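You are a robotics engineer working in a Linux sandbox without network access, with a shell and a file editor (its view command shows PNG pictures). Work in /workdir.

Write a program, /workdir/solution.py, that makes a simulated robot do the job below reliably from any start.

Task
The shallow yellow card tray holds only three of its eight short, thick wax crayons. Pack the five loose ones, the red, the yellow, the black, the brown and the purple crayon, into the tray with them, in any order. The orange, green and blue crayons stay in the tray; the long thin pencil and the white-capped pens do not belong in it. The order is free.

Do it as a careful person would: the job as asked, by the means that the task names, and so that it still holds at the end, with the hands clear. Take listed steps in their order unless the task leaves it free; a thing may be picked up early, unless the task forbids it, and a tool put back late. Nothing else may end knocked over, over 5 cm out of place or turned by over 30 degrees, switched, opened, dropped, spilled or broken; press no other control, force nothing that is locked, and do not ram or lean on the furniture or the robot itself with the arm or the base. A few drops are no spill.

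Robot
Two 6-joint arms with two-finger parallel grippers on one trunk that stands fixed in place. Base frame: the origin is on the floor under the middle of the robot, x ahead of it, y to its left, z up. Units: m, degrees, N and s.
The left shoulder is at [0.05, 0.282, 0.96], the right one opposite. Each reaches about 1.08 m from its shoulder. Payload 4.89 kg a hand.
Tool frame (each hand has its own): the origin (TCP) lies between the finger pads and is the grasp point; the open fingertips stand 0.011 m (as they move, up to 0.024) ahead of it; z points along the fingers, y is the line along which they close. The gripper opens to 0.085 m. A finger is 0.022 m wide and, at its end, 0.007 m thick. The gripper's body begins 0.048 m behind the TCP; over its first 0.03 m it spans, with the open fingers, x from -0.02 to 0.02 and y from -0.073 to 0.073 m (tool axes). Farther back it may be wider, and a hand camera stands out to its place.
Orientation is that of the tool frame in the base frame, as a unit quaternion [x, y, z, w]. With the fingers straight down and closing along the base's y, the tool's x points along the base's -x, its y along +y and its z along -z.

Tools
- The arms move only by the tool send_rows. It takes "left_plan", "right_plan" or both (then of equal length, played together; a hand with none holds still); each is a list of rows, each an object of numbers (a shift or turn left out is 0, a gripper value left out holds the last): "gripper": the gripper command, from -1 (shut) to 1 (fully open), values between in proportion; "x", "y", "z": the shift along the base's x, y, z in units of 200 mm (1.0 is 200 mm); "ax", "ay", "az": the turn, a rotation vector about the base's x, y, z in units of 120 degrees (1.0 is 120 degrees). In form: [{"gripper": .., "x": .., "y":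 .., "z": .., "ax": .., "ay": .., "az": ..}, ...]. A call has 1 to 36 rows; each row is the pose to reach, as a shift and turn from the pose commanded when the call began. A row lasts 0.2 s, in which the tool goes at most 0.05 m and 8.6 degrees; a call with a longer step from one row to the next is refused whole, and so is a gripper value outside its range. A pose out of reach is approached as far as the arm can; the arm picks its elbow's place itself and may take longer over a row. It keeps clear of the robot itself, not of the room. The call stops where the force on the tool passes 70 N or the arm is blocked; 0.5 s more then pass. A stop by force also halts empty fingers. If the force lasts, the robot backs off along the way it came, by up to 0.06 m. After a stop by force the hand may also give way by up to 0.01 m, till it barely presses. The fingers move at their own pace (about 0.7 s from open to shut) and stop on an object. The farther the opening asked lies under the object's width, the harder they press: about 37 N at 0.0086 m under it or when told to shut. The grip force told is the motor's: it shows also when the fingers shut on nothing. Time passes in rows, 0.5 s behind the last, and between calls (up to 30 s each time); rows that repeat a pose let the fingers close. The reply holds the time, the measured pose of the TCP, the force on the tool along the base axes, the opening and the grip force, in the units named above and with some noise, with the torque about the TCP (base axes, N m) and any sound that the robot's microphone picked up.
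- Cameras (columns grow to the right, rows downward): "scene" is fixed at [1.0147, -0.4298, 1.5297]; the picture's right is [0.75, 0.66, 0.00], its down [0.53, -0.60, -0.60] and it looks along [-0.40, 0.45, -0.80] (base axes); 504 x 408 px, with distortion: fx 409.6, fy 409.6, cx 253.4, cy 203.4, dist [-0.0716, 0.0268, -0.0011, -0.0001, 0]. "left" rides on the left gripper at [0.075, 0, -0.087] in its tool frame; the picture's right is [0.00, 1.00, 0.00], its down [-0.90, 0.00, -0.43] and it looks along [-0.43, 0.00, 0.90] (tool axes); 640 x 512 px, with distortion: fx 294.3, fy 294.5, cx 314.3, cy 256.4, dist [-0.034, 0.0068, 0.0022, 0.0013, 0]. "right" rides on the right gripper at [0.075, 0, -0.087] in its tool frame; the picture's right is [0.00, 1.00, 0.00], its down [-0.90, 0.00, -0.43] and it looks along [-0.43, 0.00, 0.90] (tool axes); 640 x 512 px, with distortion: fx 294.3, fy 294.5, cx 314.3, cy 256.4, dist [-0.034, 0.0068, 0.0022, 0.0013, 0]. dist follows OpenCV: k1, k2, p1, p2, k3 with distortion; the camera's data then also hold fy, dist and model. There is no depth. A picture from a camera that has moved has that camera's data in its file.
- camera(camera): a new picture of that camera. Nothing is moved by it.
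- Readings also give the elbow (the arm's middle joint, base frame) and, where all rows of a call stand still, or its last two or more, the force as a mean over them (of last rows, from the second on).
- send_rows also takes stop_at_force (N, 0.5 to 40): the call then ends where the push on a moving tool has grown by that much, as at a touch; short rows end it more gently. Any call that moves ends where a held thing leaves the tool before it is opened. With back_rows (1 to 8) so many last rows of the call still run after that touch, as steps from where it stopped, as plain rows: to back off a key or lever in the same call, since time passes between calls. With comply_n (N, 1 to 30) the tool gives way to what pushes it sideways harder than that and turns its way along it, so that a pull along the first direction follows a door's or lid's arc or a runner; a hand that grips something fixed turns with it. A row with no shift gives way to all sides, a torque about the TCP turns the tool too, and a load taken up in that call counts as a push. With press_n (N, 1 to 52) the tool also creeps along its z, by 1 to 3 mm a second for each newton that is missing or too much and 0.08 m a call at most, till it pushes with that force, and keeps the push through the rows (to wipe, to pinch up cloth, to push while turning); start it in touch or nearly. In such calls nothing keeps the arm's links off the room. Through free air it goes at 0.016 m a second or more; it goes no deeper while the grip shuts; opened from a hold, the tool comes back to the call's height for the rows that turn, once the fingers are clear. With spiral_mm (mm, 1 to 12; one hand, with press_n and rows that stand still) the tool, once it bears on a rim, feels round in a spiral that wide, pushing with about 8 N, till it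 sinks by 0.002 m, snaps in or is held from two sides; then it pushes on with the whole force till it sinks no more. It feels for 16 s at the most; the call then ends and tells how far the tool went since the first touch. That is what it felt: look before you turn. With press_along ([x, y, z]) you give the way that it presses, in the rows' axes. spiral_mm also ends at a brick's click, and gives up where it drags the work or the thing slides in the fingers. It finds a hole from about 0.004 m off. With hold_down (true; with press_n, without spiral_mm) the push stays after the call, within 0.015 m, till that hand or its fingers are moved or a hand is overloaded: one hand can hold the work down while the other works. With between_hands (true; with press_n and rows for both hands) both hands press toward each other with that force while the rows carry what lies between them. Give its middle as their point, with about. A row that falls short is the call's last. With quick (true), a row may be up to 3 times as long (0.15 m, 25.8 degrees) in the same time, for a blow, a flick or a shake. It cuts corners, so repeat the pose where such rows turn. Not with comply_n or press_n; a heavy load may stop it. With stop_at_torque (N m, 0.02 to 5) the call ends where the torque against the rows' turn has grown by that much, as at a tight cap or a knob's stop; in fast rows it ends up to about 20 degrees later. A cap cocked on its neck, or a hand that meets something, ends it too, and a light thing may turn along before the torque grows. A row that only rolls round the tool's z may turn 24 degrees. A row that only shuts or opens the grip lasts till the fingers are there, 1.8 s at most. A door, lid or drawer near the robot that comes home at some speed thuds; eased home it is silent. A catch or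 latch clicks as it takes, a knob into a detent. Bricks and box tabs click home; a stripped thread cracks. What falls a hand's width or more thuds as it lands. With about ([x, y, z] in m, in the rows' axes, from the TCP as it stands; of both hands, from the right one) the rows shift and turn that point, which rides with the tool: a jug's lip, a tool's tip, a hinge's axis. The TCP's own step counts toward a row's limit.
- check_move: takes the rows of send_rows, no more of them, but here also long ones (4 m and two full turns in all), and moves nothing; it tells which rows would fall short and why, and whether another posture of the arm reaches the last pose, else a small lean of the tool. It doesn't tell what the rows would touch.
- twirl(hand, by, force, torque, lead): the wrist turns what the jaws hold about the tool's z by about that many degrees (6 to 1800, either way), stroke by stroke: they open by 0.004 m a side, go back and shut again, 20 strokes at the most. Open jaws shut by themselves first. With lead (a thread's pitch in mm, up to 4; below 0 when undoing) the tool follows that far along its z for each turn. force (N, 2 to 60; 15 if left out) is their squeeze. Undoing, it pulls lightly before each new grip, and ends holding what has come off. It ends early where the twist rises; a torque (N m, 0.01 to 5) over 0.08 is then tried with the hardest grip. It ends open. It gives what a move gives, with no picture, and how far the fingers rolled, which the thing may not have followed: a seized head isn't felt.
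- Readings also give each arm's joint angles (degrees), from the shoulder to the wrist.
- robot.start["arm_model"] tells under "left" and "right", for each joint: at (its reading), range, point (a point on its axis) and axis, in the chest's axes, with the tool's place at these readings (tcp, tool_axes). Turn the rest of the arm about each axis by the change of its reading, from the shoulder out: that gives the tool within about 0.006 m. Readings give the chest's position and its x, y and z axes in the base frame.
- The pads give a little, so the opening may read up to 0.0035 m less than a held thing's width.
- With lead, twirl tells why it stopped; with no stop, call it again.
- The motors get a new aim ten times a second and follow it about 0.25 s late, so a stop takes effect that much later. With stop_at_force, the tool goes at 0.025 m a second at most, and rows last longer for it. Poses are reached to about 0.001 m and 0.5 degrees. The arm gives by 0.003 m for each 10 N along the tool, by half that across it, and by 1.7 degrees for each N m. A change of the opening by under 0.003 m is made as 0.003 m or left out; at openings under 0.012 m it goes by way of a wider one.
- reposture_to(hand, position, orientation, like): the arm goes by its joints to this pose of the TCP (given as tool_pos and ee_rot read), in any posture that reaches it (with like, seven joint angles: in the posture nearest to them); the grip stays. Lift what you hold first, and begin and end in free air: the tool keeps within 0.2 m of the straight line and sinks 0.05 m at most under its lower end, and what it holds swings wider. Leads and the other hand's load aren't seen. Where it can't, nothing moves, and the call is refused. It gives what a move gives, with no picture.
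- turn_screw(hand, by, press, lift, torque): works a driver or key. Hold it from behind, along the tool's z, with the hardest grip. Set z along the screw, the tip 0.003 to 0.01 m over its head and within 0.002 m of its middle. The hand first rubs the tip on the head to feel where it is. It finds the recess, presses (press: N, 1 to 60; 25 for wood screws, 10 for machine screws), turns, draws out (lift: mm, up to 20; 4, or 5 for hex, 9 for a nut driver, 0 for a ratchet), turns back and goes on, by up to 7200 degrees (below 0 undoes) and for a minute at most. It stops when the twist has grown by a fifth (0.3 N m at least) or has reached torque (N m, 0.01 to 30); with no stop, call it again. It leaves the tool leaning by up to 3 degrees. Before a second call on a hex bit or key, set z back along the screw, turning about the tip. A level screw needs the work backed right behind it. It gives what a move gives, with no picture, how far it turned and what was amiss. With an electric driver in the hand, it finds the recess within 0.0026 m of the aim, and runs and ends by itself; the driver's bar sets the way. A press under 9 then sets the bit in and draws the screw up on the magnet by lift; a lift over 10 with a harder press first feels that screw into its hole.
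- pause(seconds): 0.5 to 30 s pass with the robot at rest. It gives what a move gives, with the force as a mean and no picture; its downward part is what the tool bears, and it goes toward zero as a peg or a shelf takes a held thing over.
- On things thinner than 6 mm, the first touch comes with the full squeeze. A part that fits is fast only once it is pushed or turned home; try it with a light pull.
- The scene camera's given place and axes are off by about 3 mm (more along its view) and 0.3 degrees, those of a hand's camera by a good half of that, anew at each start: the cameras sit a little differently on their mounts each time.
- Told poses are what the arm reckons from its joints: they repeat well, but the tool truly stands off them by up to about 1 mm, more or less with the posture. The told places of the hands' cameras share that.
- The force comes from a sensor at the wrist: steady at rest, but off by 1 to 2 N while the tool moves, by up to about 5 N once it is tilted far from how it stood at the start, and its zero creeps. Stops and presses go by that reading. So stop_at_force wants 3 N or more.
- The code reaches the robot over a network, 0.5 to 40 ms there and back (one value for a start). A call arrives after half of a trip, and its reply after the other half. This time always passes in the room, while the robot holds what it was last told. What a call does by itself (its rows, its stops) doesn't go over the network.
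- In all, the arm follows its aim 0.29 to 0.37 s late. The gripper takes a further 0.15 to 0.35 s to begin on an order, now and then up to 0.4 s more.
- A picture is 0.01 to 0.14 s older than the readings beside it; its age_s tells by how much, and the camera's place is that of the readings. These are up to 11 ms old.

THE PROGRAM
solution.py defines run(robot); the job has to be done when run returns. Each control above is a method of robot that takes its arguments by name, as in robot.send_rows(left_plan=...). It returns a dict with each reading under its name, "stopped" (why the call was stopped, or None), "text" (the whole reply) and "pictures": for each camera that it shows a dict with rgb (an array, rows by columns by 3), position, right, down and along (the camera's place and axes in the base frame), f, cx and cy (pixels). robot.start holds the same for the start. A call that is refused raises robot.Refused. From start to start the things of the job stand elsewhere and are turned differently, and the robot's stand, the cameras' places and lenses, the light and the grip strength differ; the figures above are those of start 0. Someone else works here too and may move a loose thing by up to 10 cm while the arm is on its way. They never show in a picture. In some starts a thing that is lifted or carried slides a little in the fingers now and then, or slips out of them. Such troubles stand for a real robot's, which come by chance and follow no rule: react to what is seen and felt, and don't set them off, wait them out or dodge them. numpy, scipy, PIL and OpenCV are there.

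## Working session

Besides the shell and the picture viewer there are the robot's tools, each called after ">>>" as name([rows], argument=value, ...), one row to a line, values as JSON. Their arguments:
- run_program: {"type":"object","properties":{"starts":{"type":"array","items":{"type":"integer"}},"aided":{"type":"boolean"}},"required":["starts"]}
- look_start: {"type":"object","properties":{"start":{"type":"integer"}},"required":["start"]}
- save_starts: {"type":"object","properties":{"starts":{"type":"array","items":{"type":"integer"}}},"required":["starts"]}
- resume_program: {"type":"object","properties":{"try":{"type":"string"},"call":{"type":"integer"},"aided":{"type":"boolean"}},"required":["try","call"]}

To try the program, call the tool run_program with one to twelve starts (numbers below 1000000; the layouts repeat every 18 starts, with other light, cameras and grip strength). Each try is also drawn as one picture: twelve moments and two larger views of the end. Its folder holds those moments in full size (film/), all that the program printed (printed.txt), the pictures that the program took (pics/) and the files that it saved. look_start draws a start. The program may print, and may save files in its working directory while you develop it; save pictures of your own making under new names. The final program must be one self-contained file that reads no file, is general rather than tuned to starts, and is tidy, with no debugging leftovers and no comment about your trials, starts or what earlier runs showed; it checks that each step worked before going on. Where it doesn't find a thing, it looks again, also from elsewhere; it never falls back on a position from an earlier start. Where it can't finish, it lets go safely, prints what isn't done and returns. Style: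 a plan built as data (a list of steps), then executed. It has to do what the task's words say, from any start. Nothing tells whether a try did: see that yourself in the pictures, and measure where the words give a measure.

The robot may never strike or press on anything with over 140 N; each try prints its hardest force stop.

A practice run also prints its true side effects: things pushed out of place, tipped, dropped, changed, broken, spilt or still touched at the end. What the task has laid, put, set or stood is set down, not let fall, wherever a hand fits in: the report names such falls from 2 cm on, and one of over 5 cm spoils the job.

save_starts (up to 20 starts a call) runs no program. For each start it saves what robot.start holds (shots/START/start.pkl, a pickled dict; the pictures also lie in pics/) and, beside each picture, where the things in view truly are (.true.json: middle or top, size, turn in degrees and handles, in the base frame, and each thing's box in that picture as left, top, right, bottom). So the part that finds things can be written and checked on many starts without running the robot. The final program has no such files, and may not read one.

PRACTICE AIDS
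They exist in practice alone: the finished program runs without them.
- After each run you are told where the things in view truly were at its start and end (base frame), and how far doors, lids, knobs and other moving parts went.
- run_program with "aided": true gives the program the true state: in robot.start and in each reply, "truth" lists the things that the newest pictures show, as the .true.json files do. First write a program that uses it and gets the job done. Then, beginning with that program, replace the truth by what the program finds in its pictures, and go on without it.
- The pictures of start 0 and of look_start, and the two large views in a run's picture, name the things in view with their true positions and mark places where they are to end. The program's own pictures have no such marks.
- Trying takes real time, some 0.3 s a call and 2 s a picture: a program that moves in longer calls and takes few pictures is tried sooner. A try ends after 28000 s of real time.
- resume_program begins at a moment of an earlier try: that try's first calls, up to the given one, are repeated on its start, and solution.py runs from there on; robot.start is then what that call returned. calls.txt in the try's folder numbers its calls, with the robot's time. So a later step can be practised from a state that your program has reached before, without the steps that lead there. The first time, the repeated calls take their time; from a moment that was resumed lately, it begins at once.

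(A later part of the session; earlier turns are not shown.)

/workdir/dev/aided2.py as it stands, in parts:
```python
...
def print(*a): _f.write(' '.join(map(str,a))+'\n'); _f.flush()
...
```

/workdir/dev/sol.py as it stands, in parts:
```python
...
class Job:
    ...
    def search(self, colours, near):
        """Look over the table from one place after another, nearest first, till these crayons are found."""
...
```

>>> run_program(starts=[2,3,6,7,8,9])

```text
start 2: the program crashed; ended at 430 s after 253 calls; force stops 0; side effects: crayon tray was pushed out of place; brown crayon is still touched; picture: runs/011_start2/film.png
truly, at the start (base frame, m): wax crayon middle [0.8, 0.25, 0.765], turned -90.0 degrees; crayon tray inside top [0.857, 0.048, 0.762], turned -115.0 degrees; wax crayon middle [0.8, 0.18, 0.765], turned -90.0 degrees; wax crayon middle [0.8, -0.08, 0.765], turned -90.0 degrees; wax crayon middle [0.8, -0.15, 0.765], turned -90.0 degrees; wax crayon middle [0.8, -0.22, 0.765], turned -90.0 degrees; wax crayon middle [0.877, 0.089, 0.767], turned 65.0 degrees; wax crayon middle [0.881, 0.101, 0.767], turned -115.0 degrees; left table drawer middle [0.856, 0.36, 0.665], slid to 0.0 (shut 0.0, open 0.3); wax crayon middle [0.871, 0.079, 0.767], turned -115.0 degrees
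truly, at the end (base frame, m): wax crayon middle [0.733, -0.185, 0.767], turned 70.0 degrees; crayon tray inside top [0.754, -0.129, 0.762], turned -110.0 degrees; wax crayon middle [0.736, -0.176, 0.767], turned -110.0 degrees; wax crayon middle [0.776, -0.076, 0.767], turned -110.0 degrees; wax crayon middle [0.801, 0.178, 0.796], turned 89.0 degrees; wax crayon middle [0.831, -0.36, 0.765], turned -74.0 degrees; compass head middle [0.981, 0.149, 0.765], turned to 11.8 degrees (shut 0.0, open 48.0); compass needle leg middle [1.02, 0.146, 0.764], turned to 23.6 degrees (shut 6.0, open 90.0); drawing compass middle [1.013, 0.125, 0.765], turned -90.0 degrees; short pencil middle [1.025, 0.112, 0.765], turned -15.0 degrees; left table drawer middle [0.856, 0.36, 0.665], slid to 0.0 (shut 0.0, open 0.3); compass clamp nut middle [1.039, 0.1, 0.765], turned to 0.0 degrees (shut 0.0, open 180.0); drawing sheet middle [1.038, 0.368, 0.76], its own corners [[0.937, 0.519, 0.76], [0.929, 0.222, 0.76], [1.139, 0.217, 0.76], [1.147, 0.513, 0.76]], 100% lying open; crayon tray middle [0.754, -0.129, 0.769], turned -110.0 degrees; steel ruler middle [1.061, -0.016, 0.76], turned -90.0 degrees; wax crayon middle [0.748, -0.148, 0.767], turned 71.0 degrees
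truly, parts that move: left table drawer slides from 0 (shut) to 300 (open) mm: 0 at the start, 0 to 0 on the way, 0 at the end; compass head turns from 0 (shut) to 48 (open) degrees: 11.8 at the start, 11.8 to 11.8 on the way, 11.8 at the end; compass clamp nut turns from 0 (shut) to 180 (open) degrees: 0 at the start, 0 to 0 on the way, 0 at the end; compass needle leg turns from 6 (shut) to 90 (open) degrees: 23.6 at the start, 23.6 to 23.6 on the way, 23.6 at the end; right table drawer slides from 0 (shut) to 300 (open) mm: 0 at the start, 0 to 0 on the way, 0 at the end
lay: the tray is not where it was
lay: injected slip
lay: injected slip
pick: the black crayon lies awkwardly
Traceback (most recent call last):
  File "solution.py", line 1083, in run
    plan = execute(job, plan) or build_plan(job)
           ~~~~~~~^^^^^^^^^^^
  File "solution.py", line 1071, in execute
    action(*arguments)
    ~~~~~~^^^^^^^^^^^^
  File "solution.py", line 1187, in _flay
    u, v = {'over': (rng.uniform(-.07, .07), rng.uniform(-.06, .06)), 'rim': (rng.uniform(u0 - .02, .05), sign * rng.uniform(.008, .04)), 'row': (rng.uniform(-.055, u0 - .025), rng.uniform(-.003, .003)),
                                                                                                                                                  ~~~~~~~~~~~^^^^^^^^^^^^^^^^^^
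  File "numpy/random/_generator.pyx", line 1098, in numpy.random._generator.Generator.uniform
  File "numpy/random/_common.pyx", line 635, in numpy.random._common.cont
  File "numpy/random/_common.pyx", line 433, in numpy.random._common.check_constraint
ValueError: high - low < 0

start 3: the program ran to its end; ended at 794 s after 509 calls; force stops 0; side effects: none; picture: runs/011_start3/film.png
truly, at the start (base frame, m): wax crayon middle [0.75, 0.3, 0.765], turned -90.0 degrees; crayon tray inside top [0.806, 0.124, 0.762], turned 31.0 degrees; wax crayon middle [0.75, 0.23, 0.765], turned -90.0 degrees; wax crayon middle [0.75, -0.03, 0.765], turned -90.0 degrees; wax crayon middle [0.75, -0.1, 0.765], turned -90.0 degrees; wax crayon middle [0.75, -0.17, 0.765], turned -90.0 degrees; medium paper disc middle [0.92, -0.275, 0.76], its own corners [[0.893, -0.263, 0.76], [0.907, -0.303, 0.76], [0.947, -0.288, 0.76], [0.933, -0.248, 0.76]], 100% lying open; large paper disc middle [0.925, -0.185, 0.76], its own corners [[0.897, -0.157, 0.76], [0.897, -0.213, 0.76], [0.953, -0.213, 0.76], [0.954, -0.157, 0.76]], 100% lying open; small paper disc middle [0.915, -0.347, 0.76], its own corners [[0.895, -0.345, 0.76], [0.913, -0.367, 0.76], [0.935, -0.349, 0.76], [0.917, -0.327, 0.76]], 100% lying open; right table drawer middle [0.806, -0.21, 0.665], slid to 0.0 (shut 0.0, open 0.3); wax crayon middle [0.756, 0.094, 0.767], turned 31.0 degrees; wax crayon middle [0.777, 0.106, 0.767], turned 31.0 degrees; wax crayon middle [0.766, 0.101, 0.767], turned -149.0 degrees
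truly, at the end (base frame, m): wax crayon middle [0.796, 0.117, 0.767], turned -149.0 degrees; crayon tray inside top [0.806, 0.124, 0.762], turned 31.0 degrees; wax crayon middle [0.787, 0.111, 0.767], turned 31.0 degrees; wax crayon middle [0.804, 0.123, 0.767], turned -149.0 degrees; wax crayon middle [0.817, 0.129, 0.767], turned -149.0 degrees; wax crayon middle [0.837, 0.115, 0.775], turned -138.0 degrees
truly, parts that move: right table drawer slides from 0 (shut) to 300 (open) mm: 0 at the start, 0 to 0 on the way, 0 at the end; compass head turns from 0 (shut) to 48 (open) degrees: 11.8 at the start, 11.8 to 11.8 on the way, 11.8 at the end; compass needle leg turns from 6 (shut) to 90 (open) degrees: 23.6 at the start, 23.6 to 23.6 on the way, 23.6 at the end; compass clamp nut turns from 0 (shut) to 180 (open) degrees: 0 at the start, 0 to 0 on the way, 0 at the end
lay: the tray is not where it was
lay: injected slip
lay: injected slip
lay: injected slip
pick: the purple crayon does not show where it should
pick: the purple crayon does not show where it should
pick: the purple crayon does not show where it should
pick: the purple crayon does not show where it should
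pick: the purple crayon does not show where it should
Not done. Not seen to lie in the tray: purple.

start 6: the program ran to its end; ended at 622 s after 395 calls; force stops 0; side effects: none; picture: runs/011_start6/film.png
truly, at the start (base frame, m): wax crayon middle [0.85, 0.25, 0.765], turned -90.0 degrees; crayon tray inside top [0.916, 0.056, 0.762], turned 76.0 degrees; wax crayon middle [0.85, 0.18, 0.765], turned -90.0 degrees; wax crayon middle [0.85, -0.08, 0.765], turned -90.0 degrees; wax crayon middle [0.85, -0.15, 0.765], turned -90.0 degrees; wax crayon middle [0.85, -0.22, 0.765], turned -90.0 degrees; small paper disc middle [1.015, -0.397, 0.76], its own corners [[0.995, -0.396, 0.76], [1.013, -0.417, 0.76], [1.035, -0.399, 0.76], [1.017, -0.377, 0.76]], 100% lying open; medium paper disc middle [1.02, -0.325, 0.76], its own corners [[0.993, -0.313, 0.76], [1.007, -0.353, 0.76], [1.047, -0.338, 0.76], [1.033, -0.298, 0.76]], 100% lying open; right table drawer middle [0.906, -0.26, 0.665], slid to 0.0 (shut 0.0, open 0.3); large paper disc middle [1.025, -0.235, 0.76], its own corners [[0.997, -0.207, 0.76], [0.997, -0.263, 0.76], [1.053, -0.263, 0.76], [1.054, -0.207, 0.76]], 100% lying open; ribbon middle [1.045, -0.473, 0.761], its own corners [[0.987, -0.46, 0.76], [0.989, -0.481, 0.76], [1.102, -0.484, 0.76], [1.1, -0.463, 0.76]], 100% lying open
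truly, at the end (base frame, m): wax crayon middle [0.925, 0.089, 0.767], turned -104.0 degrees; crayon tray inside top [0.916, 0.056, 0.762], turned 76.0 degrees; wax crayon middle [0.918, 0.067, 0.767], turned 76.0 degrees; wax crayon middle [0.918, 0.057, 0.767], turned -104.0 degrees; wax crayon middle [0.911, 0.032, 0.767], turned -104.0 degrees; wax crayon middle [0.911, 0.044, 0.767], turned 76.0 degrees
truly, parts that move: right table drawer slides from 0 (shut) to 300 (open) mm: 0 at the start, 0 to 0 on the way, 0 at the end; compass head turns from 0 (shut) to 48 (open) degrees: 11.8 at the start, 11.8 to 11.8 on the way, 11.8 at the end; compass needle leg turns from 6 (shut) to 90 (open) degrees: 23.6 at the start, 23.6 to 23.6 on the way, 23.6 at the end; compass clamp nut turns from 0 (shut) to 180 (open) degrees: 0 at the start, 0 to 0 on the way, 0 at the end; silver safety pin point turns from 0 (shut) to 28 (open) degrees: 0 at the start, 0 to 0 on the way, 0 at the end
lay: injected slip
pick: something is in the fingers' way at the black crayon
lay: injected slip
lay: injected slip
pick: something is in the fingers' way at the black crayon
pick: something is in the fingers' way at the black crayon
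pick: the fingers missed the yellow crayon
All eight crayons lie in the tray.

start 7: the program ran to its end; ended at 816 s after 456 calls; force stops 0; side effects: none; picture: runs/011_start7/film.png
truly, at the start (base frame, m): wax crayon middle [0.8, 0.25, 0.765], turned -90.0 degrees; crayon tray inside top [0.888, 0.054, 0.762], turned -11.0 degrees; wax crayon middle [0.8, 0.18, 0.765], turned -90.0 degrees; wax crayon middle [0.8, -0.08, 0.765], turned -90.0 degrees; wax crayon middle [0.8, -0.15, 0.765], turned -90.0 degrees; wax crayon middle [0.8, -0.22, 0.765], turned -90.0 degrees; wax crayon middle [0.831, 0.064, 0.767], turned -11.0 degrees; wax crayon middle [0.843, 0.063, 0.767], turned 169.0 degrees; wax crayon middle [0.855, 0.06, 0.767], turned -11.0 degrees; crayon tray middle [0.888, 0.054, 0.769], turned -11.0 degrees
truly, at the end (base frame, m): wax crayon middle [0.913, 0.049, 0.767], turned 169.0 degrees; crayon tray inside top [0.888, 0.054, 0.762], turned -11.0 degrees; wax crayon middle [0.889, 0.054, 0.767], turned -11.0 degrees; wax crayon middle [0.867, 0.058, 0.767], turned -11.0 degrees; wax crayon middle [0.878, 0.056, 0.767], turned 169.0 degrees; wax crayon middle [0.844, 0.132, 0.777], turned 7.0 degrees
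truly, parts that move: compass head turns from 0 (shut) to 48 (open) degrees: 11.8 at the start, 11.8 to 11.8 on the way, 11.8 at the end; compass needle leg turns from 6 (shut) to 90 (open) degrees: 23.6 at the start, 23.6 to 23.6 on the way, 23.6 at the end; compass clamp nut turns from 0 (shut) to 180 (open) degrees: 0 at the start, 0 to 0 on the way, 0 at the end; right table drawer slides from 0 (shut) to 300 (open) mm: 0 at the start, 0 to 0 on the way, 0 at the end
lay: injected slip
lay: injected slip
lay: the brown crayon has slid in the fingers
lay: injected slip
pick: the purple crayon does not show where it should
pick: the purple crayon does not show where it should
pick: the purple crayon does not show where it should
pick: the purple crayon does not show where it should
pick: the purple crayon does not show where it should
pick: the fingers missed the yellow crayon
lay: injected slip
Not done. Not seen to lie in the tray: purple.

start 8: the program ran to its end; ended at 525 s after 326 calls; force stops 0; side effects: none; picture: runs/011_start8/film.png
truly, at the start (base frame, m): wax crayon middle [0.8, 0.25, 0.765], turned -90.0 degrees; crayon tray inside top [0.819, 0.083, 0.762], turned 95.0 degrees; wax crayon middle [0.8, 0.18, 0.765], turned -90.0 degrees; wax crayon middle [0.8, -0.08, 0.765], turned -90.0 degrees; wax crayon middle [0.8, -0.15, 0.765], turned -90.0 degrees; wax crayon middle [0.8, -0.22, 0.765], turned -90.0 degrees; crayon tray middle [0.819, 0.083, 0.769], turned 95.0 degrees; wax crayon middle [0.822, 0.049, 0.767], turned 95.0 degrees; wax crayon middle [0.823, 0.037, 0.767], turned -85.0 degrees; wax crayon middle [0.824, 0.025, 0.767], turned 95.0 degrees
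truly, at the end (base frame, m): wax crayon middle [0.797, 0.124, 0.767], turned -103.0 degrees; crayon tray inside top [0.788, 0.09, 0.762], turned 77.0 degrees; wax crayon middle [0.79, 0.101, 0.767], turned 78.0 degrees; wax crayon middle [0.784, 0.067, 0.767], turned -103.0 degrees; wax crayon middle [0.786, 0.08, 0.767], turned -103.0 degrees; wax crayon middle [0.789, 0.091, 0.767], turned -102.0 degrees
truly, parts that move: compass head turns from 0 (shut) to 48 (open) degrees: 11.8 at the start, 11.8 to 11.8 on the way, 11.8 at the end; compass needle leg turns from 6 (shut) to 90 (open) degrees: 23.6 at the start, 23.6 to 23.6 on the way, 23.6 at the end; compass clamp nut turns from 0 (shut) to 180 (open) degrees: 0 at the start, 0 to 0 on the way, 0 at the end; right table drawer slides from 0 (shut) to 300 (open) mm: 0 at the start, 0 to 0 on the way, 0 at the end; silver safety pin point turns from 0 (shut) to 28 (open) degrees: 0 at the start, 0 to 0 on the way, 0 at the end
lay: injected slip
lay: injected slip
lay: injected slip
pick: something is in the fingers' way at the yellow crayon
pick: the fingers missed the red crayon
All eight crayons lie in the tray.

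start 9: the program ran to its end; ended at 894 s after 530 calls; force stops 0; side effects: none; picture: runs/011_start9/film.png
truly, at the start (base frame, m): wax crayon middle [0.85, 0.2, 0.765], turned -90.0 degrees; crayon tray inside top [0.866, -0.023, 0.762], turned -159.0 degrees; wax crayon middle [0.85, 0.13, 0.765], turned -90.0 degrees; wax crayon middle [0.85, -0.13, 0.765], turned -90.0 degrees; wax crayon middle [0.85, -0.2, 0.765], turned -90.0 degrees; wax crayon middle [0.85, -0.27, 0.765], turned -90.0 degrees
truly, at the end (base frame, m): wax crayon middle [0.879, -0.015, 0.767], turned -161.0 degrees; crayon tray inside top [0.866, -0.023, 0.762], turned -159.0 degrees; wax crayon middle [0.858, -0.027, 0.767], turned -159.0 degrees; wax crayon middle [0.868, -0.102, 0.776], turned -173.0 degrees; wax crayon middle [0.889, -0.014, 0.767], turned 19.0 degrees; wax crayon middle [0.815, -0.044, 0.767], turned 21.0 degrees
truly, parts that move: compass head turns from 0 (shut) to 48 (open) degrees: 11.8 at the start, 11.8 to 11.8 on the way, 11.8 at the end; compass clamp nut turns from 0 (shut) to 180 (open) degrees: 0 at the start, 0 to 0 on the way, 0 at the end; compass needle leg turns from 6 (shut) to 90 (open) degrees: 23.6 at the start, 23.6 to 23.6 on the way, 23.6 at the end; right table drawer slides from 0 (shut) to 300 (open) mm: 0 at the start, 0 to 0 on the way, 0 at the end; left table drawer slides from 0 (shut) to 300 (open) mm: 0 at the start, 0 to 0 on the way, 0 at the end; silver safety pin point turns from 0 (shut) to 28 (open) degrees: 0 at the start, 0 to 0 on the way, 0 at the end
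lay: injected slip
pick: the black crayon does not show where it should
pick: the black crayon does not show where it should
pick: the black crayon does not show where it should
pick: the black crayon does not show where it should
pick: the black crayon does not show where it should
lay: injected slip
pick: the blue crayon lies awkwardly
lay: injected slip
lay: the purple crayon has slid in the fingers
lay: injected slip
lay: injected slip
Not done. Not seen to lie in the tray: black.
```

```bash
cd /workdir; cat > dev/tr.sh <<'E'
#!/bin/sh
# tr.sh run from to : trace without moves and looks
sed -n "${2:-1},${3:-\$}p" /workdir/runs/$1/trace.txt | grep -v ' err \|^   look' | sed "s/'//g; s/\.0,/,/g; s/\.0\]/]/g; s/take_stock/stock/" | cut -c1-${4:-260}
E
grep -n "FAULT\|TROUBLE" runs/011_start2/trace.txt; sh dev/tr.sh 011_start2 60
```

```text
23:FAULT yellow tray
43:  TROUBLE lay the tray is not where it was
122:FAULT red fall
204:FAULT black over
298:  TROUBLE pick the black crayon lies awkwardly
367:FAULT brown askew
   spot [(black, [802, -79], 0, 0.55, -0.97, 53.8), (yellow, [803, 180], 0, 0.5, -1.13, 53.6), (red, [802, 249], 0, 0.5, -0.89, 53.6)]
   spot [(black, [800, -79], 0, 0.52, -0.63, 52.9), (red, [799, 244], 0, 0.43, -0.67, 52.7), (yellow, [801, 176], 0, 0.38, -0.82, 52.7), (brown, [800, -148], 0, 0.35, -0.42, 53.1)]
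   stock ([858.1, 46.6, 760.2], 245.3, 0.89, [(orange, -58, 0.5), (green, -45.9, 0.2), (blue, -34, 0.4)], v, [-0.7, -0, -0.5], q, 0.41, tip, 0.71)
   spot [(black, [802, -79], 0, 0.55, -0.99, 53.8), (red, [802, 250], 0, 0.5, -0.85, 53.6), (yellow, [803, 180], 0, 0.49, -0.99, 53.7)]
   order [yellow, red, black, brown, purple]
MAKE_ROOM
PICK yellow False
   spot [(red, [801, 249], 0, 0.52, -0.8, 53.4), (yellow, [803, 180], 0, 0.49, -0.83, 53.5)]
   feel_down -0.1
LAY yellow
   held gap 53.3 contrast [1.41, 1.08] tip -0.74 yellow moved -0.2
   measure_hold ([-1.1, 0, 20.4], shift, -1.2)
   feel_down 0.6
CHECK_PACKED yellow
   spot [(black, [802, -79], 0, 0.56, -1.15, 53.0), (yellow, [863, 57], 155, 0.35, 0.6, 53.7)]
   stock ([858.7, 47.1, 760], 245.2, 1, [(orange, -57.5, 0.1), (green, -45.8, 0.2), (blue, -34.1, 0.3), (yellow, -10.8, 0.3)], v, [-0.2, 0.3, -0.3, -0.3], q, 0.35, tip, 0.6)
MAKE_ROOM
   feel_down 0.6
   nudge [10.3, -6.5]
   spot [(black, [802, -78], 0, 0.56, -1.16, 53.0)]
   stock ([858.9, 47.3, 760], 245.1, 1, [(orange, -57.5, 0.1), (green, -45.7, 0.2), (blue, -33.9, 0.3), (yellow, -22, 0.3)], v, [-0.3, 0.3, -0.3, -0], q, 0.39, tip, 0.78)
FAULT red fall
PICK red False
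   spot [(red, [801, 250], 0, 0.51, -0.76, 53.5), (orange, [884, 99], 155, 0.24, 0.17, 54.4)]
   feel_down 0.3
  fault
RECOVER red
   spot [(black, [802, -78], 0, 0.56, -1.18, 52.9)]
   stock ([858.7, 47.5, 760.3], 245.1, 1, [(orange, -57.4, 0.1), (green, -45.6, 0.2), (blue, -33.9, 0.2), (yellow, -21.9, 0.3)], v, [-0.3, 0.3, -0.4, -0], q, 0.39, tip, 0.77)
   spot [(red, [802, 256], 0, 0.51, -0.82, 53.7), (yellow, [869, 67], 155, 0.22, 0.59, 54.3)]
   order [red, black, brown, purple]
MAKE_ROOM
PICK red False
   spot [(red, [801, 256], 0, 0.51, -0.81, 53.4), (orange, [884, 99], 155, 0.26, 0.28, 54.4)]
   feel_down 0.1
LAY red
   held gap 53.5 contrast [1.15, 0.98] tip -0.88 red moved -0.4
   measure_hold ([0, -0, 20], shift, -1.1)
   feel_down 0.5
CHECK_PACKED red
   spot [(red, [858, 47], 156, 0.57, 0.97, 53.5), (black, [801, -78], 0, 0.56, -1.2, 52.9)]
   stock ([858.4, 47.3, 760.4], 245.2, 1, [(orange, -57.5, 0.1), (green, -45.8, 0.1), (blue, -34, 0.2), (yellow, -21.9, 0.2), (red, 0.9, 0.4)], v, [-0.2, 0.4, -0.2, -0.2, -0], q, 0.44, tip, 0.81)
MAKE_ROOM
   feel_down 0.0
   nudge [22, 5]
   spot [(black, [802, -78], 0, 0.55, -1.18, 52.8)]
   stock ([858.7, 47.3, 760.4], 245.1, 1, [(orange, -57.4, 0.1), (green, -45.7, 0.2), (blue, -34, 0.2), (yellow, -22, 0.3), (red, -11.9, 0.2)], v, [-0.2, 0.4, -0, -0.2, -0], q, 0.48, tip, 0.75)
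FAULT black over
PICK black False
   spot [(purple, [801, -220], 0, 0.71, -1.09, 53.5), (black, [801, -81], 0, 0.53, -0.76, 53.3), (brown, [801, -150], 0, 0.4, -0.54, 53.4)]
   feel_down -0.1
  fault [-58.6, 2.3] 0 0.27737797622078486
RECOVER black
   spot [(black, [891, 101], 155, 0.62, 0.88, 56.4)]
   stock ([858.5, 47, 760.3], 245.1, 1, [(green, -45.8, 0.2), (blue, -34.1, 0.2), (yellow, -22.2, 0.2), (red, -12.1, 0.2)], v, [-0.2, 0.4, 0, 0], q, 0.49, tip, 0.79)
   unseated [(black, [-62.5, 7.3], 56.4, 0)] usual 53.7
   spot [(black, [890, 100], 156, 0.6, 0.91, 56.3)]
   stock ([859, 48.1, 760.3], 245.1, 1, [(green, -45.5, 0.2), (blue, -33.8, 0.2), (yellow, -21.5, 0.1), (red, -11.9, 0.2)], v, [-0.1, 0.4, 0.1, -0], q, 0.53, tip, 1.03)
   unseated [(black, [-60.1, 6.7], 56.3, 0)] usual 53.6
   spot [(black, [891, 101], 155, 0.65, 1.06, 56.0), (brown, [802, -148], 0, 0.2, -0.41, 53.0)]
   stock ([859.5, 46.3, 760.3], 245.1, 1, [(green, -45.9, 0.1), (blue, -34.2, 0.3), (yellow, -22.4, 0.5), (red, -12.1, 0.2)], v, [-0.4, 0.2, -0.2, -0.2], q, 0.54, tip, 0.97)
   unseated [(black, [-63, 5.2], 56, 0)] usual 53.6
   spot [(black, [890, 101], 155, 0.64, 1.17, 56.5)]
   stock ([859.4, 47.5, 760.3], 245, 0.93, [(green, -45.7, 0.1), (blue, -34, 0.2), (yellow, -21.9, 0.3), (red, -12, 0.1)], v, [-0.4, 0.1, -0.1, -0.2], q, 0.56, tip, 1.08)
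   unseated [(black, [-61.9, 5.4], 56.5, 0)] usual 53.7
   spot [(black, [891, 101], 156, 0.6, 0.83, 56.1), (brown, [801, -148], 0, 0.37, -0.64, 53.1)]
   stock ([858.1, 46.8, 760.3], 245.1, 1, [(green, -45.9, 0.1), (blue, -34.3, 0.2), (yellow, -22.2, 0.4), (red, -12.2, 0.2)], v, [-0.2, 0.3, -0.1, -0.1], q, 0.42, tip, 0.85)
   unseated [(black, [-62.8, 7.5], 56.1, 0)] usual 53.7
   spot [(black, [891, 99], 155, 0.6, 1.03, 56.3)]
   order [black, brown, purple]
PICK black True
   spot [(black, [891, 96], 155, 0.57, 0.87, 57.9)]
   feel_down 10.0
PUT_ASIDE black
   spot []
   spot []
   spot [(purple, [801, -221], 1, 0.25, -0.78, 53.4)]
   feel_down 12.1
   spot [(purple, [797, -219], 0, 0.61, -0.99, 53.0), (black, [789, -82], 0, 0.57, -1.02, 53.5)]
   spot [(black, [787, -83], 0, 0.55, -0.92, 52.6), (purple, [796, -219], 0, 0.36, -0.3, 52.0)]
   stock ([784.4, -139.3, 760.3], 269.7, 1, [(black, -55.9, 0.1), (orange, 19.5, 0.2), (green, 29.4, 0.1), (blue, 39.9, 0.0), (yellow, 50, 0.4), (red, 59, 0.0)], v, [-1.3, 2.8, -1.6, -1.1, 0.3, 0.1], q, 0.42, tip, 0.62)
MAKE_ROOM
PICK black False
  TROUBLE pick the black crayon lies awkwardly
RECOVER black
   spot [(purple, [796, -219], 0, 0.37, -0.32, 52.0)]
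   stock ([784.4, -139.3, 760.3], 269.7, 1, [(black, -55.9, 0.1), (orange, 19.5, 0.1), (green, 29.5, 0.2), (blue, 39.9, 0.1), (yellow, 50.1, 0.3), (red, 59, 0.0)], v, [-1.3, 2.8, -1.6, -1.1, 0.4, 0.1], q, 0.42, tip, 0.58)
   order [brown, purple]
PICK brown True
   spot [(purple, [802, -223], 0, 0.66, -1, 53.6)]
   spot [(purple, [797, -220], 0, 0.61, -0.9, 52.9), (brown, [797, -213], 3, 0.24, -0.38, 52.9)]
   spot [(purple, [796, -221], 0, 0.56, -1.04, 52.1), (brown, [796, -212], 0, 0.36, -0.64, 52.0), (orange, [786, -160], -1, 0.29, -0.66, 52.9)]
PUSH_CLEAR
   feel_down -0.9
   spot [(purple, [791, -224], -1, 0.63, -0.97, 52.9), (brown, [735, -214], 0, 0.3, -0.49, 52.9)]
   spot [(purple, [794, -226], -1, 0.5, -0.76, 53.5), (brown, [738, -216], 0, 0.44, -0.66, 53.5), (orange, [751, -148], 160, 0.28, 0.2, 54.4)]
   feel_down 0.1
PUT_ASIDE brown
   spot [(black, [864, 179], 1, 0.23, 0.2, 58.0)]
   feel_down 0.1
   spot [(brown, [803, 178], -1, 0.39, -0.69, 53.6), (yellow, [779, -78], 159, 0.23, 0.59, 54.4)]
   spot []
   stock ([755.1, -129.5, 760.4], 250.1, 1, [(black, -56.8, 0.0), (orange, 19.8, 0.3), (green, 30, 0.3), (blue, 40, 0.0), (yellow, 50.3, 0.4), (red, 59.7, 0.0)], v, [0.1, 3.5, 0.1, 1.7, -0, 1.4], q, 0.39, tip, 0.63)
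MAKE_ROOM
FAULT brown askew
PICK brown False
   spot [(brown, [802, 179], -1, 0.37, -0.64, 53.4)]
   feel_down -0.1
```

View /workdir/runs/011_start2/film.png

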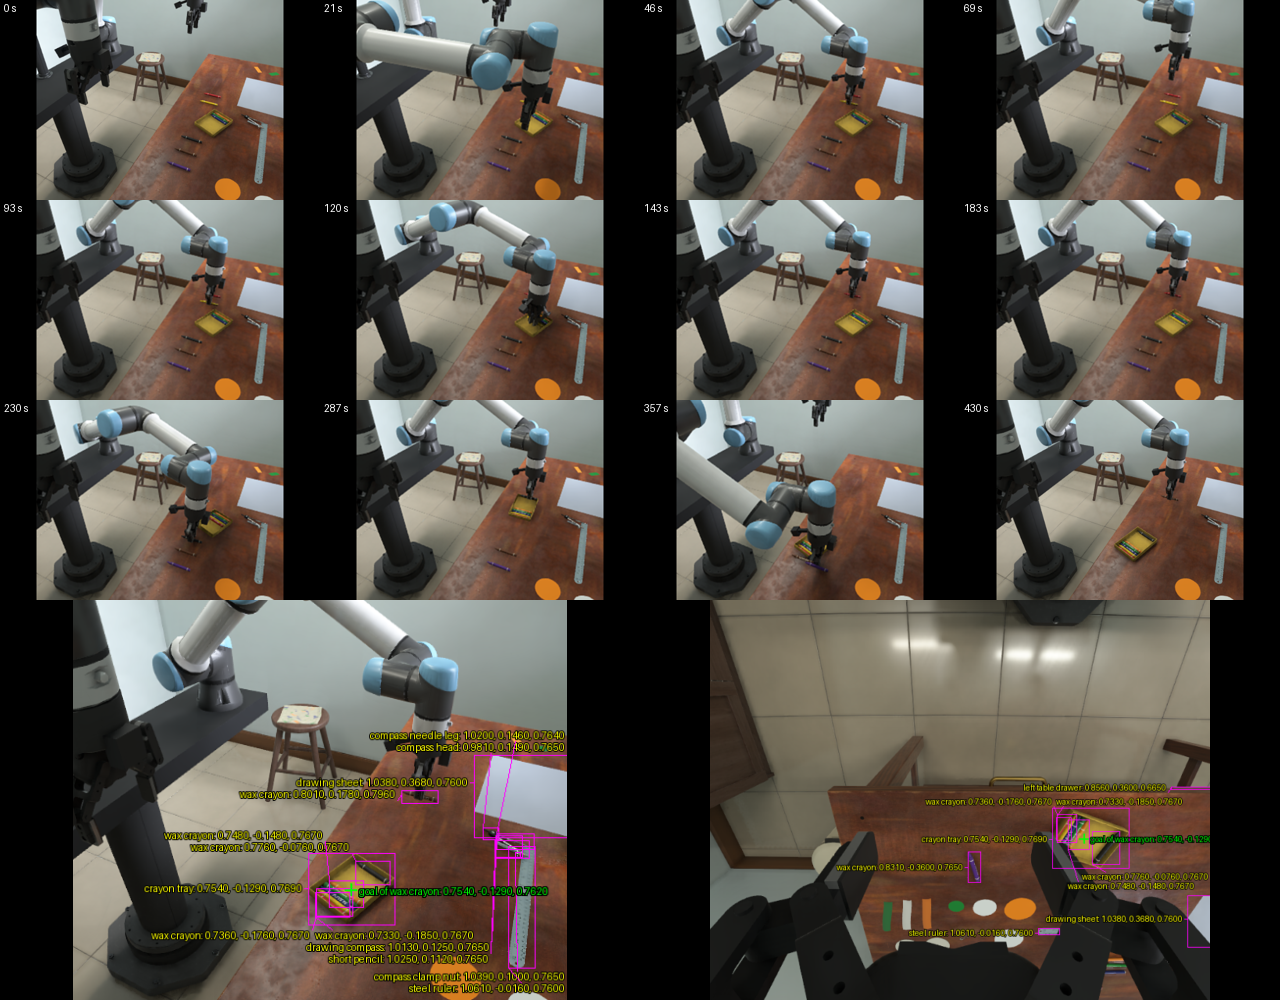

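```bash
cd /workdir; awk '/PICK black True/{f=1} f&&/ err /{print; if(++n>12) exit}' runs/011_start2/trace.txt | cut -c1-170; for s in 3 7 9; do echo == $s; grep -n "FAULT\|  fault" runs/011_start$s/trace.txt | tr '\n' ';'; echo; done; n=$(grep -n "FAULT purple" runs/011_start3/trace.txt | cut -d: -f1); sh dev/tr.sh 011_start3 $n $((n+110)) 200 | grep -v stock
```

```text
      167 l 269.9 [890.5, 99.3, 834.4] [-24.0, 0.0, -0.0] err [-0.1, 0.3, 0.1] F [0.3, 0.5, -1.0] w 0.024 0.1 elb 29.8  
      169 l 272.0 [890.6, 95.4, 814.2] [-24.0, 0.0, -0.0] err [-0.8, -0.3, -0.1] F [0.5, 0.4, -0.4] w 0.024 0.0 elb 30.2  
      170 l 272.9 [891.3, 95.7, 809.5] [-24.0, 0.0, -0.0] err [-0.1, -0.0, 0.1] F [0.2, 0.6, -0.7] w 0.024 0.1 elb 30.4 feel 
      171 l 275.3 [891.8, 95.2, 794.3] [-24.0, -0.0, -0.0] err [0.4, -0.5, 4.0] F [0.2, 0.5, -0.7] w 0.0245 0.0 elb 30.9 feel stopped in row 8 (left hand): the force on t
      172 l 276.2 [891.1, 95.7, 795.6] [-24.0, 0.0, -0.0] err [-0.7, 0.5, 0.5] F [0.6, 0.4, -1.0] w 0.024 0.1 elb 31.2  
      173 l 281.9 [891.3, 95.8, 796.7] [-24.0, 0.0, -0.0] err [-0.5, 0.6, 1.6] F [0.4, 0.4, 1.8] w 0.0116 12.9 elb 31.3  
      174 l 283.2 [891.1, 95.8, 827.5] [-24.0, 0.0, -0.0] err [-0.7, 0.6, 0.4] F [0.5, -0.2, -1.9] w 0.0121 13.6 elb 29.5  
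      175 l 284.1 [891.1, 95.8, 827.3] [-24.0, 0.0, -0.0] err [-0.7, 0.6, 0.2] F [0.3, 0.0, -1.9] w 0.0121 13.9 elb 29.5  
      176 l 285.6 [890.9, 95.8, 818.0] [-0.0, 0.0, 0.0] err [-0.9, 0.6, 0.4] F [0.6, 0.3, -1.1] w 0.0121 13.6 elb 30.7  
      177 l 287.4 [801.5, 180.7, 817.7] [-0.0, 0.0, 0.0] err [-0.7, 0.5, 0.1] F [0.7, 0.0, -1.7] w 0.0121 13.2 elb 68.8  
      179 l 289.6 [801.4, 250.4, 818.4] [-0.0, 0.0, 0.0] err [-0.7, 0.4, 0.8] F [0.8, -0.1, -1.8] w 0.0116 13.2 elb 73.3  
      181 l 293.4 [797.1, -78.7, 818.0] [-0.0, 0.0, 0.0] err [-1.3, 0.8, 0.4] F [0.2, -0.1, -1.5] w 0.0116 13.5 elb 31.7  
      183 l 295.4 [797.8, -79.0, 809.2] [-0.0, 0.0, 0.0] err [-0.6, 0.5, 0.1] F [0.5, 0.7, -0.8] w 0.0116 13.3 elb 32.0 feel 
== 3
16:FAULT yellow slide;22:  fault -15.7;67:FAULT red tray;80:  fault [-79.2, 52.4, 0.0] 18.3458545994036;168:FAULT black over;181:  fault [29.4, 22.0] 0 0.6601739631925827;282:FAULT brown askew;295:  fault [30.0, 0.0] -39.87218262609239 0.8980004887496206;396:FAULT purple rim;409:  fault [22.4, -23.2] 0 3.1607161501299537;
== 7
20:FAULT black fall;33:  fault;100:FAULT brown roll;114:  fault from [796.9, -150.5, 818.3] row 0 of 7.624994480303303 step [12.2, 27.4, 0.0];177:FAULT purple over;190:  fault [-62.0, 54.7] 0 10.878789516139895;548:FAULT yellow late;553:  fault [0.1, 29.1, 0.0];642:FAULT red side;655:  fault [0.0, 0.0] 0 0.922966691604263;
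== 9
19:FAULT black roll;34:  fault from [848.3, -129.7, 816.9] row 1 of 3.7518117060038656 step [6.7, 29.2, 0.0];341:FAULT brown over;354:  fault [-48.8, -20.5] 0 18.762652931325725;429:FAULT blue rim;453:  fault [-4.6, -20.7] 0 5.262652931325723;557:FAULT purple tilt;562:  fault 6.024265650458644;667:FAULT yellow side;681:  fault [0.0, 0.0] 0 2.5018118303536236;752:FAULT red row;765:  fault [-15.2, 0.8] 0 12.248539296578366;
FAULT purple rim
PICK purple False
   spot [(purple, [747, -171], 0, 0.61, -1.06, 53.8)]
   feel_down -0.0
  fault [22.4, -23.2] 0 3.1607161501299537
RECOVER purple
   spot [(brown, [812, 127], 123, 0.29, 0.33, 54.2)]
   spot []
   spot [(purple, [834, 115], 120, 0.65, 0.87, 56.0)]
   order [purple]
PICK purple True
   spot []
   spot []
   spot [(purple, [834, 114], 120, 0.67, 0.92, 56.0)]
   spot []
   spot [(purple, [837, 114], 124, 0.57, 0.85, 57.7)]
   spot []
   spot []
   spot [(purple, [834, 114], 120, 0.66, 0.91, 56.0)]
   spot []
   spot [(purple, [837, 114], 124, 0.57, 0.84, 57.8)]
   spot []
   spot [(purple, [837, 115], 124, 0.57, 0.9, 57.6)]
   spot []
   spot []
   spot [(purple, [834, 114], 120, 0.66, 0.91, 56.1)]
   spot []
   spot []
   spot [(purple, [834, 114], 120, 0.65, 0.88, 56.0)]
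   spot []
  TROUBLE pick the purple crayon does not show where it should
RECOVER purple
   spot [(brown, [812, 127], 123, 0.27, 0.25, 54.1)]
   spot []
   spot [(purple, [834, 114], 120, 0.67, 0.9, 56.0)]
   order [purple]
PICK purple True
   spot []
```

```bash
cd /workdir; n=$(grep -n "FAULT purple" runs/011_start7/trace.txt | cut -d: -f1); sh dev/tr.sh 011_start7 $n $((n+90)) 200 | grep -v stock; echo; n=$(grep -n "FAULT black" runs/011_start9/trace.txt | cut -d: -f1); sh dev/tr.sh 011_start9 $n $((n+90)) 200 | grep -v stock
```

```text
FAULT purple over
PICK purple False
   spot [(purple, [798, -221], 0, 0.58, -0.91, 53.4), (brown, [800, -85], 176, 0.28, -0.68, 52.2)]
   feel_down 0.0
  fault [-62, 54.7] 0 10.878789516139895
RECOVER purple
   spot []
   spot [(purple, [840, 124], 76, 0.39, -0.91, 49.9)]
   unseated [(purple, [-62, 60.5], 49.9, -3)] usual 53.9
   spot [(yellow, [800, 180], 0, 0.58, -0.99, 53.9), (red, [801, 250], 0, 0.55, -0.76, 53.9), (purple, [844, 125], 83, 0.4, -1.12, 49.9), (brown, [801, -83], 0, 0.39, 0.68, 53.9)]
   order [purple, brown, yellow, red]
PICK purple True
   spot []
   spot [(yellow, [801, 179], 0, 0.59, -1.01, 53.8), (red, [801, 249], 0, 0.57, -0.79, 53.8), (purple, [844, 123], 83, 0.52, -1.16, 51.6), (brown, [801, -84], 0, 0.34, 0.59, 53.9)]
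   spot []
   spot [(yellow, [801, 179], 0, 0.6, -0.99, 53.9), (red, [801, 249], 0, 0.56, -0.8, 53.9), (purple, [844, 123], 83, 0.52, -1.13, 51.6), (brown, [801, -84], 0, 0.38, 0.64, 54.0)]
   spot []
   spot [(yellow, [801, 179], 0, 0.6, -0.96, 53.9), (red, [801, 249], 0, 0.56, -0.8, 53.8), (purple, [844, 123], 83, 0.53, -1.08, 51.6), (brown, [801, -84], 0, 0.39, 0.65, 53.9)]
   spot []
   spot [(yellow, [801, 179], 0, 0.61, -0.97, 53.9), (red, [801, 249], 0, 0.56, -0.83, 53.9), (purple, [844, 123], 83, 0.53, -1.13, 51.6), (brown, [801, -84], 0, 0.36, 0.61, 53.9)]
   spot []
   spot [(yellow, [801, 180], 0, 0.62, -0.96, 54.0), (red, [801, 250], 0, 0.57, -0.81, 53.9), (purple, [844, 123], 83, 0.53, -1.2, 51.7), (brown, [801, -84], 0, 0.38, 0.65, 54.0)]
   spot []
   spot [(yellow, [801, 179], 0, 0.61, -1.04, 53.8), (red, [801, 249], 0, 0.56, -0.83, 53.8), (purple, [843, 123], 83, 0.53, -1.12, 51.7), (brown, [801, -84], 0, 0.39, 0.66, 53.9)]
   spot []
   spot [(yellow, [801, 180], 0, 0.61, -1.05, 53.9), (red, [801, 250], 0, 0.56, -0.77, 53.8), (purple, [844, 124], 83, 0.53, -1.06, 51.6), (brown, [801, -83], 0, 0.37, 0.67, 53.9)]
   spot []
  TROUBLE pick the purple crayon does not show where it should
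RECOVER purple
   spot [(yellow, [801, 178], 0, 0.56, -1.38, 53.0), (brown, [802, -82], 0, 0.3, 0.05, 53.1)]

FAULT black roll
PICK black False
   spot [(purple, [847, -270], 0, 0.74, -1.32, 54.1), (black, [847, -130], 0, 0.59, -0.98, 54.1), (brown, [847, -200], 0, 0.49, -0.96, 54.1)]
   feel_down -1.2
  fault from [848.3, -129.7, 816.9] row 1 of 3.7518117060038656 step [6.7, 29.2, 0]
RECOVER black
   spot [(brown, [846, -199], 0, 0.46, -0.7, 53.7), (yellow, [847, 130], 0, 0.36, -1.21, 53.8), (black, [868, -97], 76, 0.23, 0.64, 47.8)]
   unseated [(black, [23.2, 70.7], 47.8, -35)] usual 54.2
   spot [(purple, [847, -271], 0, 0.72, -1.09, 54.2), (red, [848, 202], 0, 0.49, -0.76, 54.3), (brown, [847, -200], 0, 0.46, -0.72, 54.2), (black, [866, -96], 80, 0.41, 0.84, 50.7), (yellow, [848, 131
   order [black, brown, purple, yellow, red]
PICK black True
   spot [(brown, [849, -204], 0, 0.47, -0.74, 54.6)]
   spot [(purple, [847, -271], 0, 0.72, -1.17, 54.2), (black, [866, -93], 81, 0.56, 0.79, 54.5), (brown, [847, -200], 0, 0.47, -0.76, 54.3), (yellow, [848, 132], 0, 0.36, -0.99, 54.3)]
   spot [(brown, [849, -204], 0, 0.44, -0.68, 54.6)]
   spot [(purple, [847, -270], 0, 0.72, -1.14, 54.3), (black, [866, -93], 81, 0.57, 0.86, 54.2), (brown, [847, -200], 0, 0.47, -0.83, 54.3), (yellow, [848, 132], 0, 0.35, -1.02, 54.3)]
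   spot [(brown, [849, -204], 0, 0.45, -0.71, 54.6)]
   spot [(purple, [847, -271], 0, 0.72, -1.2, 54.2), (black, [866, -93], 81, 0.56, 0.84, 54.2), (brown, [847, -200], 0, 0.47, -0.79, 54.3), (yellow, [848, 132], 0, 0.35, -0.96, 54.3)]
   spot [(brown, [849, -204], 0, 0.45, -0.69, 54.6)]
   spot [(purple, [847, -271], 0, 0.72, -1.2, 54.3), (black, [866, -93], 81, 0.56, 0.84, 54.3), (brown, [847, -200], 0, 0.46, -0.73, 54.4), (yellow, [848, 132], 0, 0.35, -0.98, 54.4)]
   spot [(brown, [849, -204], 0, 0.45, -0.69, 54.6)]
   spot [(purple, [847, -271], 0, 0.72, -1.16, 54.3), (black, [866, -93], 81, 0.56, 0.81, 54.3), (brown, [847, -200], 0, 0.48, -0.78, 54.3), (yellow, [848, 132], 0, 0.35, -0.94, 54.3)]
   spot [(brown, [849, -204], 0, 0.41, -0.63, 54.5)]
   spot [(purple, [847, -271], 0, 0.72, -1.18, 54.3), (black, [866, -93], 81, 0.56, 0.83, 54.2), (brown, [847, -200], 0, 0.46, -0.74, 54.3), (yellow, [848, 132], 0, 0.34, -1, 54.4)]
   spot [(brown, [849, -204], 0, 0.46, -0.7, 54.6)]
   spot [(purple, [847, -271], 0, 0.72, -1.17, 54.3), (black, [866, -93], 81, 0.57, 0.81, 54.3), (brown, [847, -200], 0, 0.47, -0.8, 54.3), (yellow, [848, 132], 0, 0.36, -0.96, 54.3)]
   spot [(brown, [849, -204], 0, 0.45, -0.7, 54.5)]
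  TROUBLE pick the black crayon does not show where it should
RECOVER black
   spot [(brown, [846, -199], 0, 0.46, -0.73, 53.8), (yellow, [847, 130], 0, 0.37, -1.19, 53.9), (black, [868, -97], 76, 0.22, 0.58, 47.9)]
   unseated [(black, [23.2, 70.9], 47.9, -35)] usual 54.3
   spot [(purple, [847, -271], 0, 0.72, -1.13, 54.3), (black, [866, -93], 81, 0.57, 0.83, 54.3), (brown, [847, -201], 0, 0.48, -0.81, 54.4), (yellow, [848, 132], 0, 0.37, -0.99, 54.4)]
   order [black, brown, purple, yellow, red]
PICK black True
```

```bash
cd /workdir; python - <<'E'
import re,glob,numpy as np
W=[]
for f in glob.glob('runs/0[01]*/trace.txt'):
    for l in open(f):
        m=re.search(r' w (\S+) (\S+) elb',l)
        if m and float(m[2])>8 and float(m[1])>0.0065: W.append(float(m[1]))
print(len(W),np.percentile(W,[0,.5,5,50,95,99,99.5,100])); print(np.unique(np.round(W,4),return_counts=True))
E
for s in 6 8; do echo == $s; grep -n "FAULT\|  fault\|TROUBLE" runs/011_start$s/trace.txt | tr '\n' ';'; echo; done; n=$(grep -n "FAULT black" runs/011_start6/trace.txt | cut -d: -f1); sh dev/tr.sh 011_start6 $n $((n+110)) 170 | grep -v stock; grep stock runs/011_start8/trace.txt | cut -c1-48 | tr '\n' ' '
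```

```text
2162 [0.0095 0.0095 0.0096 0.0099 0.0101 0.0101 0.0101 0.0121]
(array([0.0095, 0.0096, 0.0097, 0.0099, 0.01  , 0.0101, 0.0112, 0.0116,
       0.0121]), array([ 17, 187, 168, 814, 607, 359,   1,   5,   4]))
== 6
20:FAULT black roll;34:  fault from [844.5, -79.2, 818.6] row 1 of 4.743589504720701 step [13.5, 26.8, 0.0];59:  TROUBLE pick something is in the fingers' way at the black crayon;73:FAULT brown side;86:  fault [0.0, 0.0] 0 12.501735654020965;252:FAULT purple fall;266:  fault;323:  TROUBLE pick something is in the fingers' way at the black crayon;344:  TROUBLE pick something is in the fingers' way at the black crayon;469:FAULT yellow late;474:  fault [-0.0, -33.5, -0.0];482:  TROUBLE pick the fingers missed the yellow crayon;544:FAULT red tray;557:  fault [37.2, -17.3, 0.0] -22.955936296822337;
== 8
16:FAULT black fall;30:  fault;96:FAULT brown wall;110:  fault [-78.0, -14.8] 0 2.550158223774761;230:FAULT purple roll;244:  fault from [800.7, -219.8, 817.0] row 2 of 10.769484048385378 step [-0.7, 30.0, 0.0];307:FAULT yellow moved;308:  fault [38.6, 7.5, 0.0];322:  TROUBLE pick something is in the fingers' way at the yellow crayon;416:FAULT red late;421:  fault [0.1, 27.6, 0.0];429:  TROUBLE pick the fingers missed the red crayon;
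FAULT black roll
PICK black False
   spot [(purple, [848, -218], 0, 0.61, -1.14, 53.5), (black, [849, -79], 0, 0.48, -0.96, 53.7), (brown, [848, -149], 0, 0.4, -0.8, 53.6)]
   feel_down -1.4
  fault from [844.5, -79.2, 818.6] row 1 of 4.743589504720701 step [13.5, 26.8, 0]
RECOVER black
   spot [(black, [879, -20], 166, 0.56, 1, 53.7), (yellow, [849, 182], 0, 0.53, -1.14, 53.8)]
   spot [(black, [879, -20], 166, 0.44, 0.76, 54.3), (red, [850, 254], 0, 0.44, -0.77, 54.5), (brown, [849, -149], 0, 0.43, -0.84, 54.2), (yellow, [850, 183], 0, 0.4, -1.
   order [black, brown, purple, yellow, red]
MAKE_ROOM
PICK black False
   spot [(black, [880, -21], 166, 0.52, 0.81, 54.4), (brown, [849, -149], 0, 0.44, -0.84, 54.1)]
   feel_down 11.6
  TROUBLE pick something is in the fingers way at the black crayon
RECOVER black
   spot [(black, [879, -19], 166, 0.55, 1.04, 53.7), (yellow, [849, 183], 0, 0.52, -1.04, 53.9)]
   spot [(purple, [850, -219], 0, 0.69, -1.22, 53.8), (black, [879, -21], 166, 0.52, 0.96, 53.8), (brown, [850, -149], 0, 0.46, -0.89, 53.8), (yellow, [850, 180], 0, 0.45
   order [brown, purple, black, yellow, red]
MAKE_ROOM
FAULT brown side
PICK brown False
   spot [(purple, [849, -219], 0, 0.63, -0.95, 53.6), (black, [879, -22], 166, 0.53, 0.92, 54.0), (brown, [849, -149], 0, 0.36, -0.57, 53.6)]
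   feel_down -0.4
  fault [0, 0] 0 12.501735654020965
RECOVER brown
   spot [(black, [879, -19], 166, 0.54, 0.78, 53.2), (yellow, [849, 179], 0, 0.41, -0.94, 52.9)]
   spot [(purple, [849, -220], 0, 0.62, -1.24, 53.8), (black, [879, -22], 166, 0.51, 0.61, 53.8), (brown, [849, -206], 0, 0.4, -0.66, 53.8)]
   order [brown, purple, black, yellow, red]
PICK brown True
   spot [(purple, [850, -218], 1, 0.52, -0.87, 53.5), (black, [878, -24], 172, 0.45, 0.27, 54.8), (brown, [849, -205], 0, 0.43, -0.49, 53.8)]
PUSH_CLEAR
   feel_down 0.0
   spot [(purple, [850, -220], 2, 0.67, -1.2, 54.0), (black, [879, -21], 166, 0.51, 0.61, 54.0), (brown, [867, -204], 11, 0.46, -0.89, 53.9), (orange, [906, 8], 166, 0.22
   spot [(black, [878, -22], 166, 0.56, 0.63, 53.7), (brown, [866, -204], 11, 0.46, -0.66, 53.6), (purple, [850, -220], 2, 0.43, -0.34, 53.6)]
PUSH_CLEAR
   take_stock ([818.4, 82.8, 759.7], 94.7, 0.99,    take_stock ([818.2, 83.0, 759.9], 94.6, 0.99,    take_stock ([818.2, 82.1, 760.0], 94.6, 0.99,    take_stock ([817.9, 82.0, 760.0], 94.7, 0.99,    take_stock ([820.6, 83.9, 759.9], 94.4, 1.0,     take_stock ([791.1, 93.0, 760.0], 77.3, 1.0,     take_stock ([790.2, 92.1, 759.9], 77.3, 0.79,    take_stock ([790.3, 91.2, 759.9], 77.4, 1.0,     take_stock ([790.4, 91.3, 759.9], 77.4, 1.0,     take_stock ([790.1, 91.0, 759.8], 77.4, 1.0,     take_stock ([790.3, 90.9, 759.8], 77.4, 1.0,     take_stock ([788.0, 90.6, 759.8], 77.4, 1.0,     take_stock ([789.8, 89.6, 759.8], 77.4, 1.0,     take_stock ([787.4, 89.5, 759.6], 77.4, 1.0,     take_stock ([787.7, 89.3, 759.6], 77.4, 1.0,     take_stock ([787.5, 89.1, 759.6], 77.4, 1.0,     take_stock ([787.4, 89.3, 759.8], 77.4, 1.0,     take_stock ([787.4, 89.4, 759.8], 77.4, 1.0,     take_stock ([788.0, 89.7, 759.8], 77.4, 1.0,     take_stock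 ([787.7, 89.0, 759.8], 77.3, 1.0,  
```

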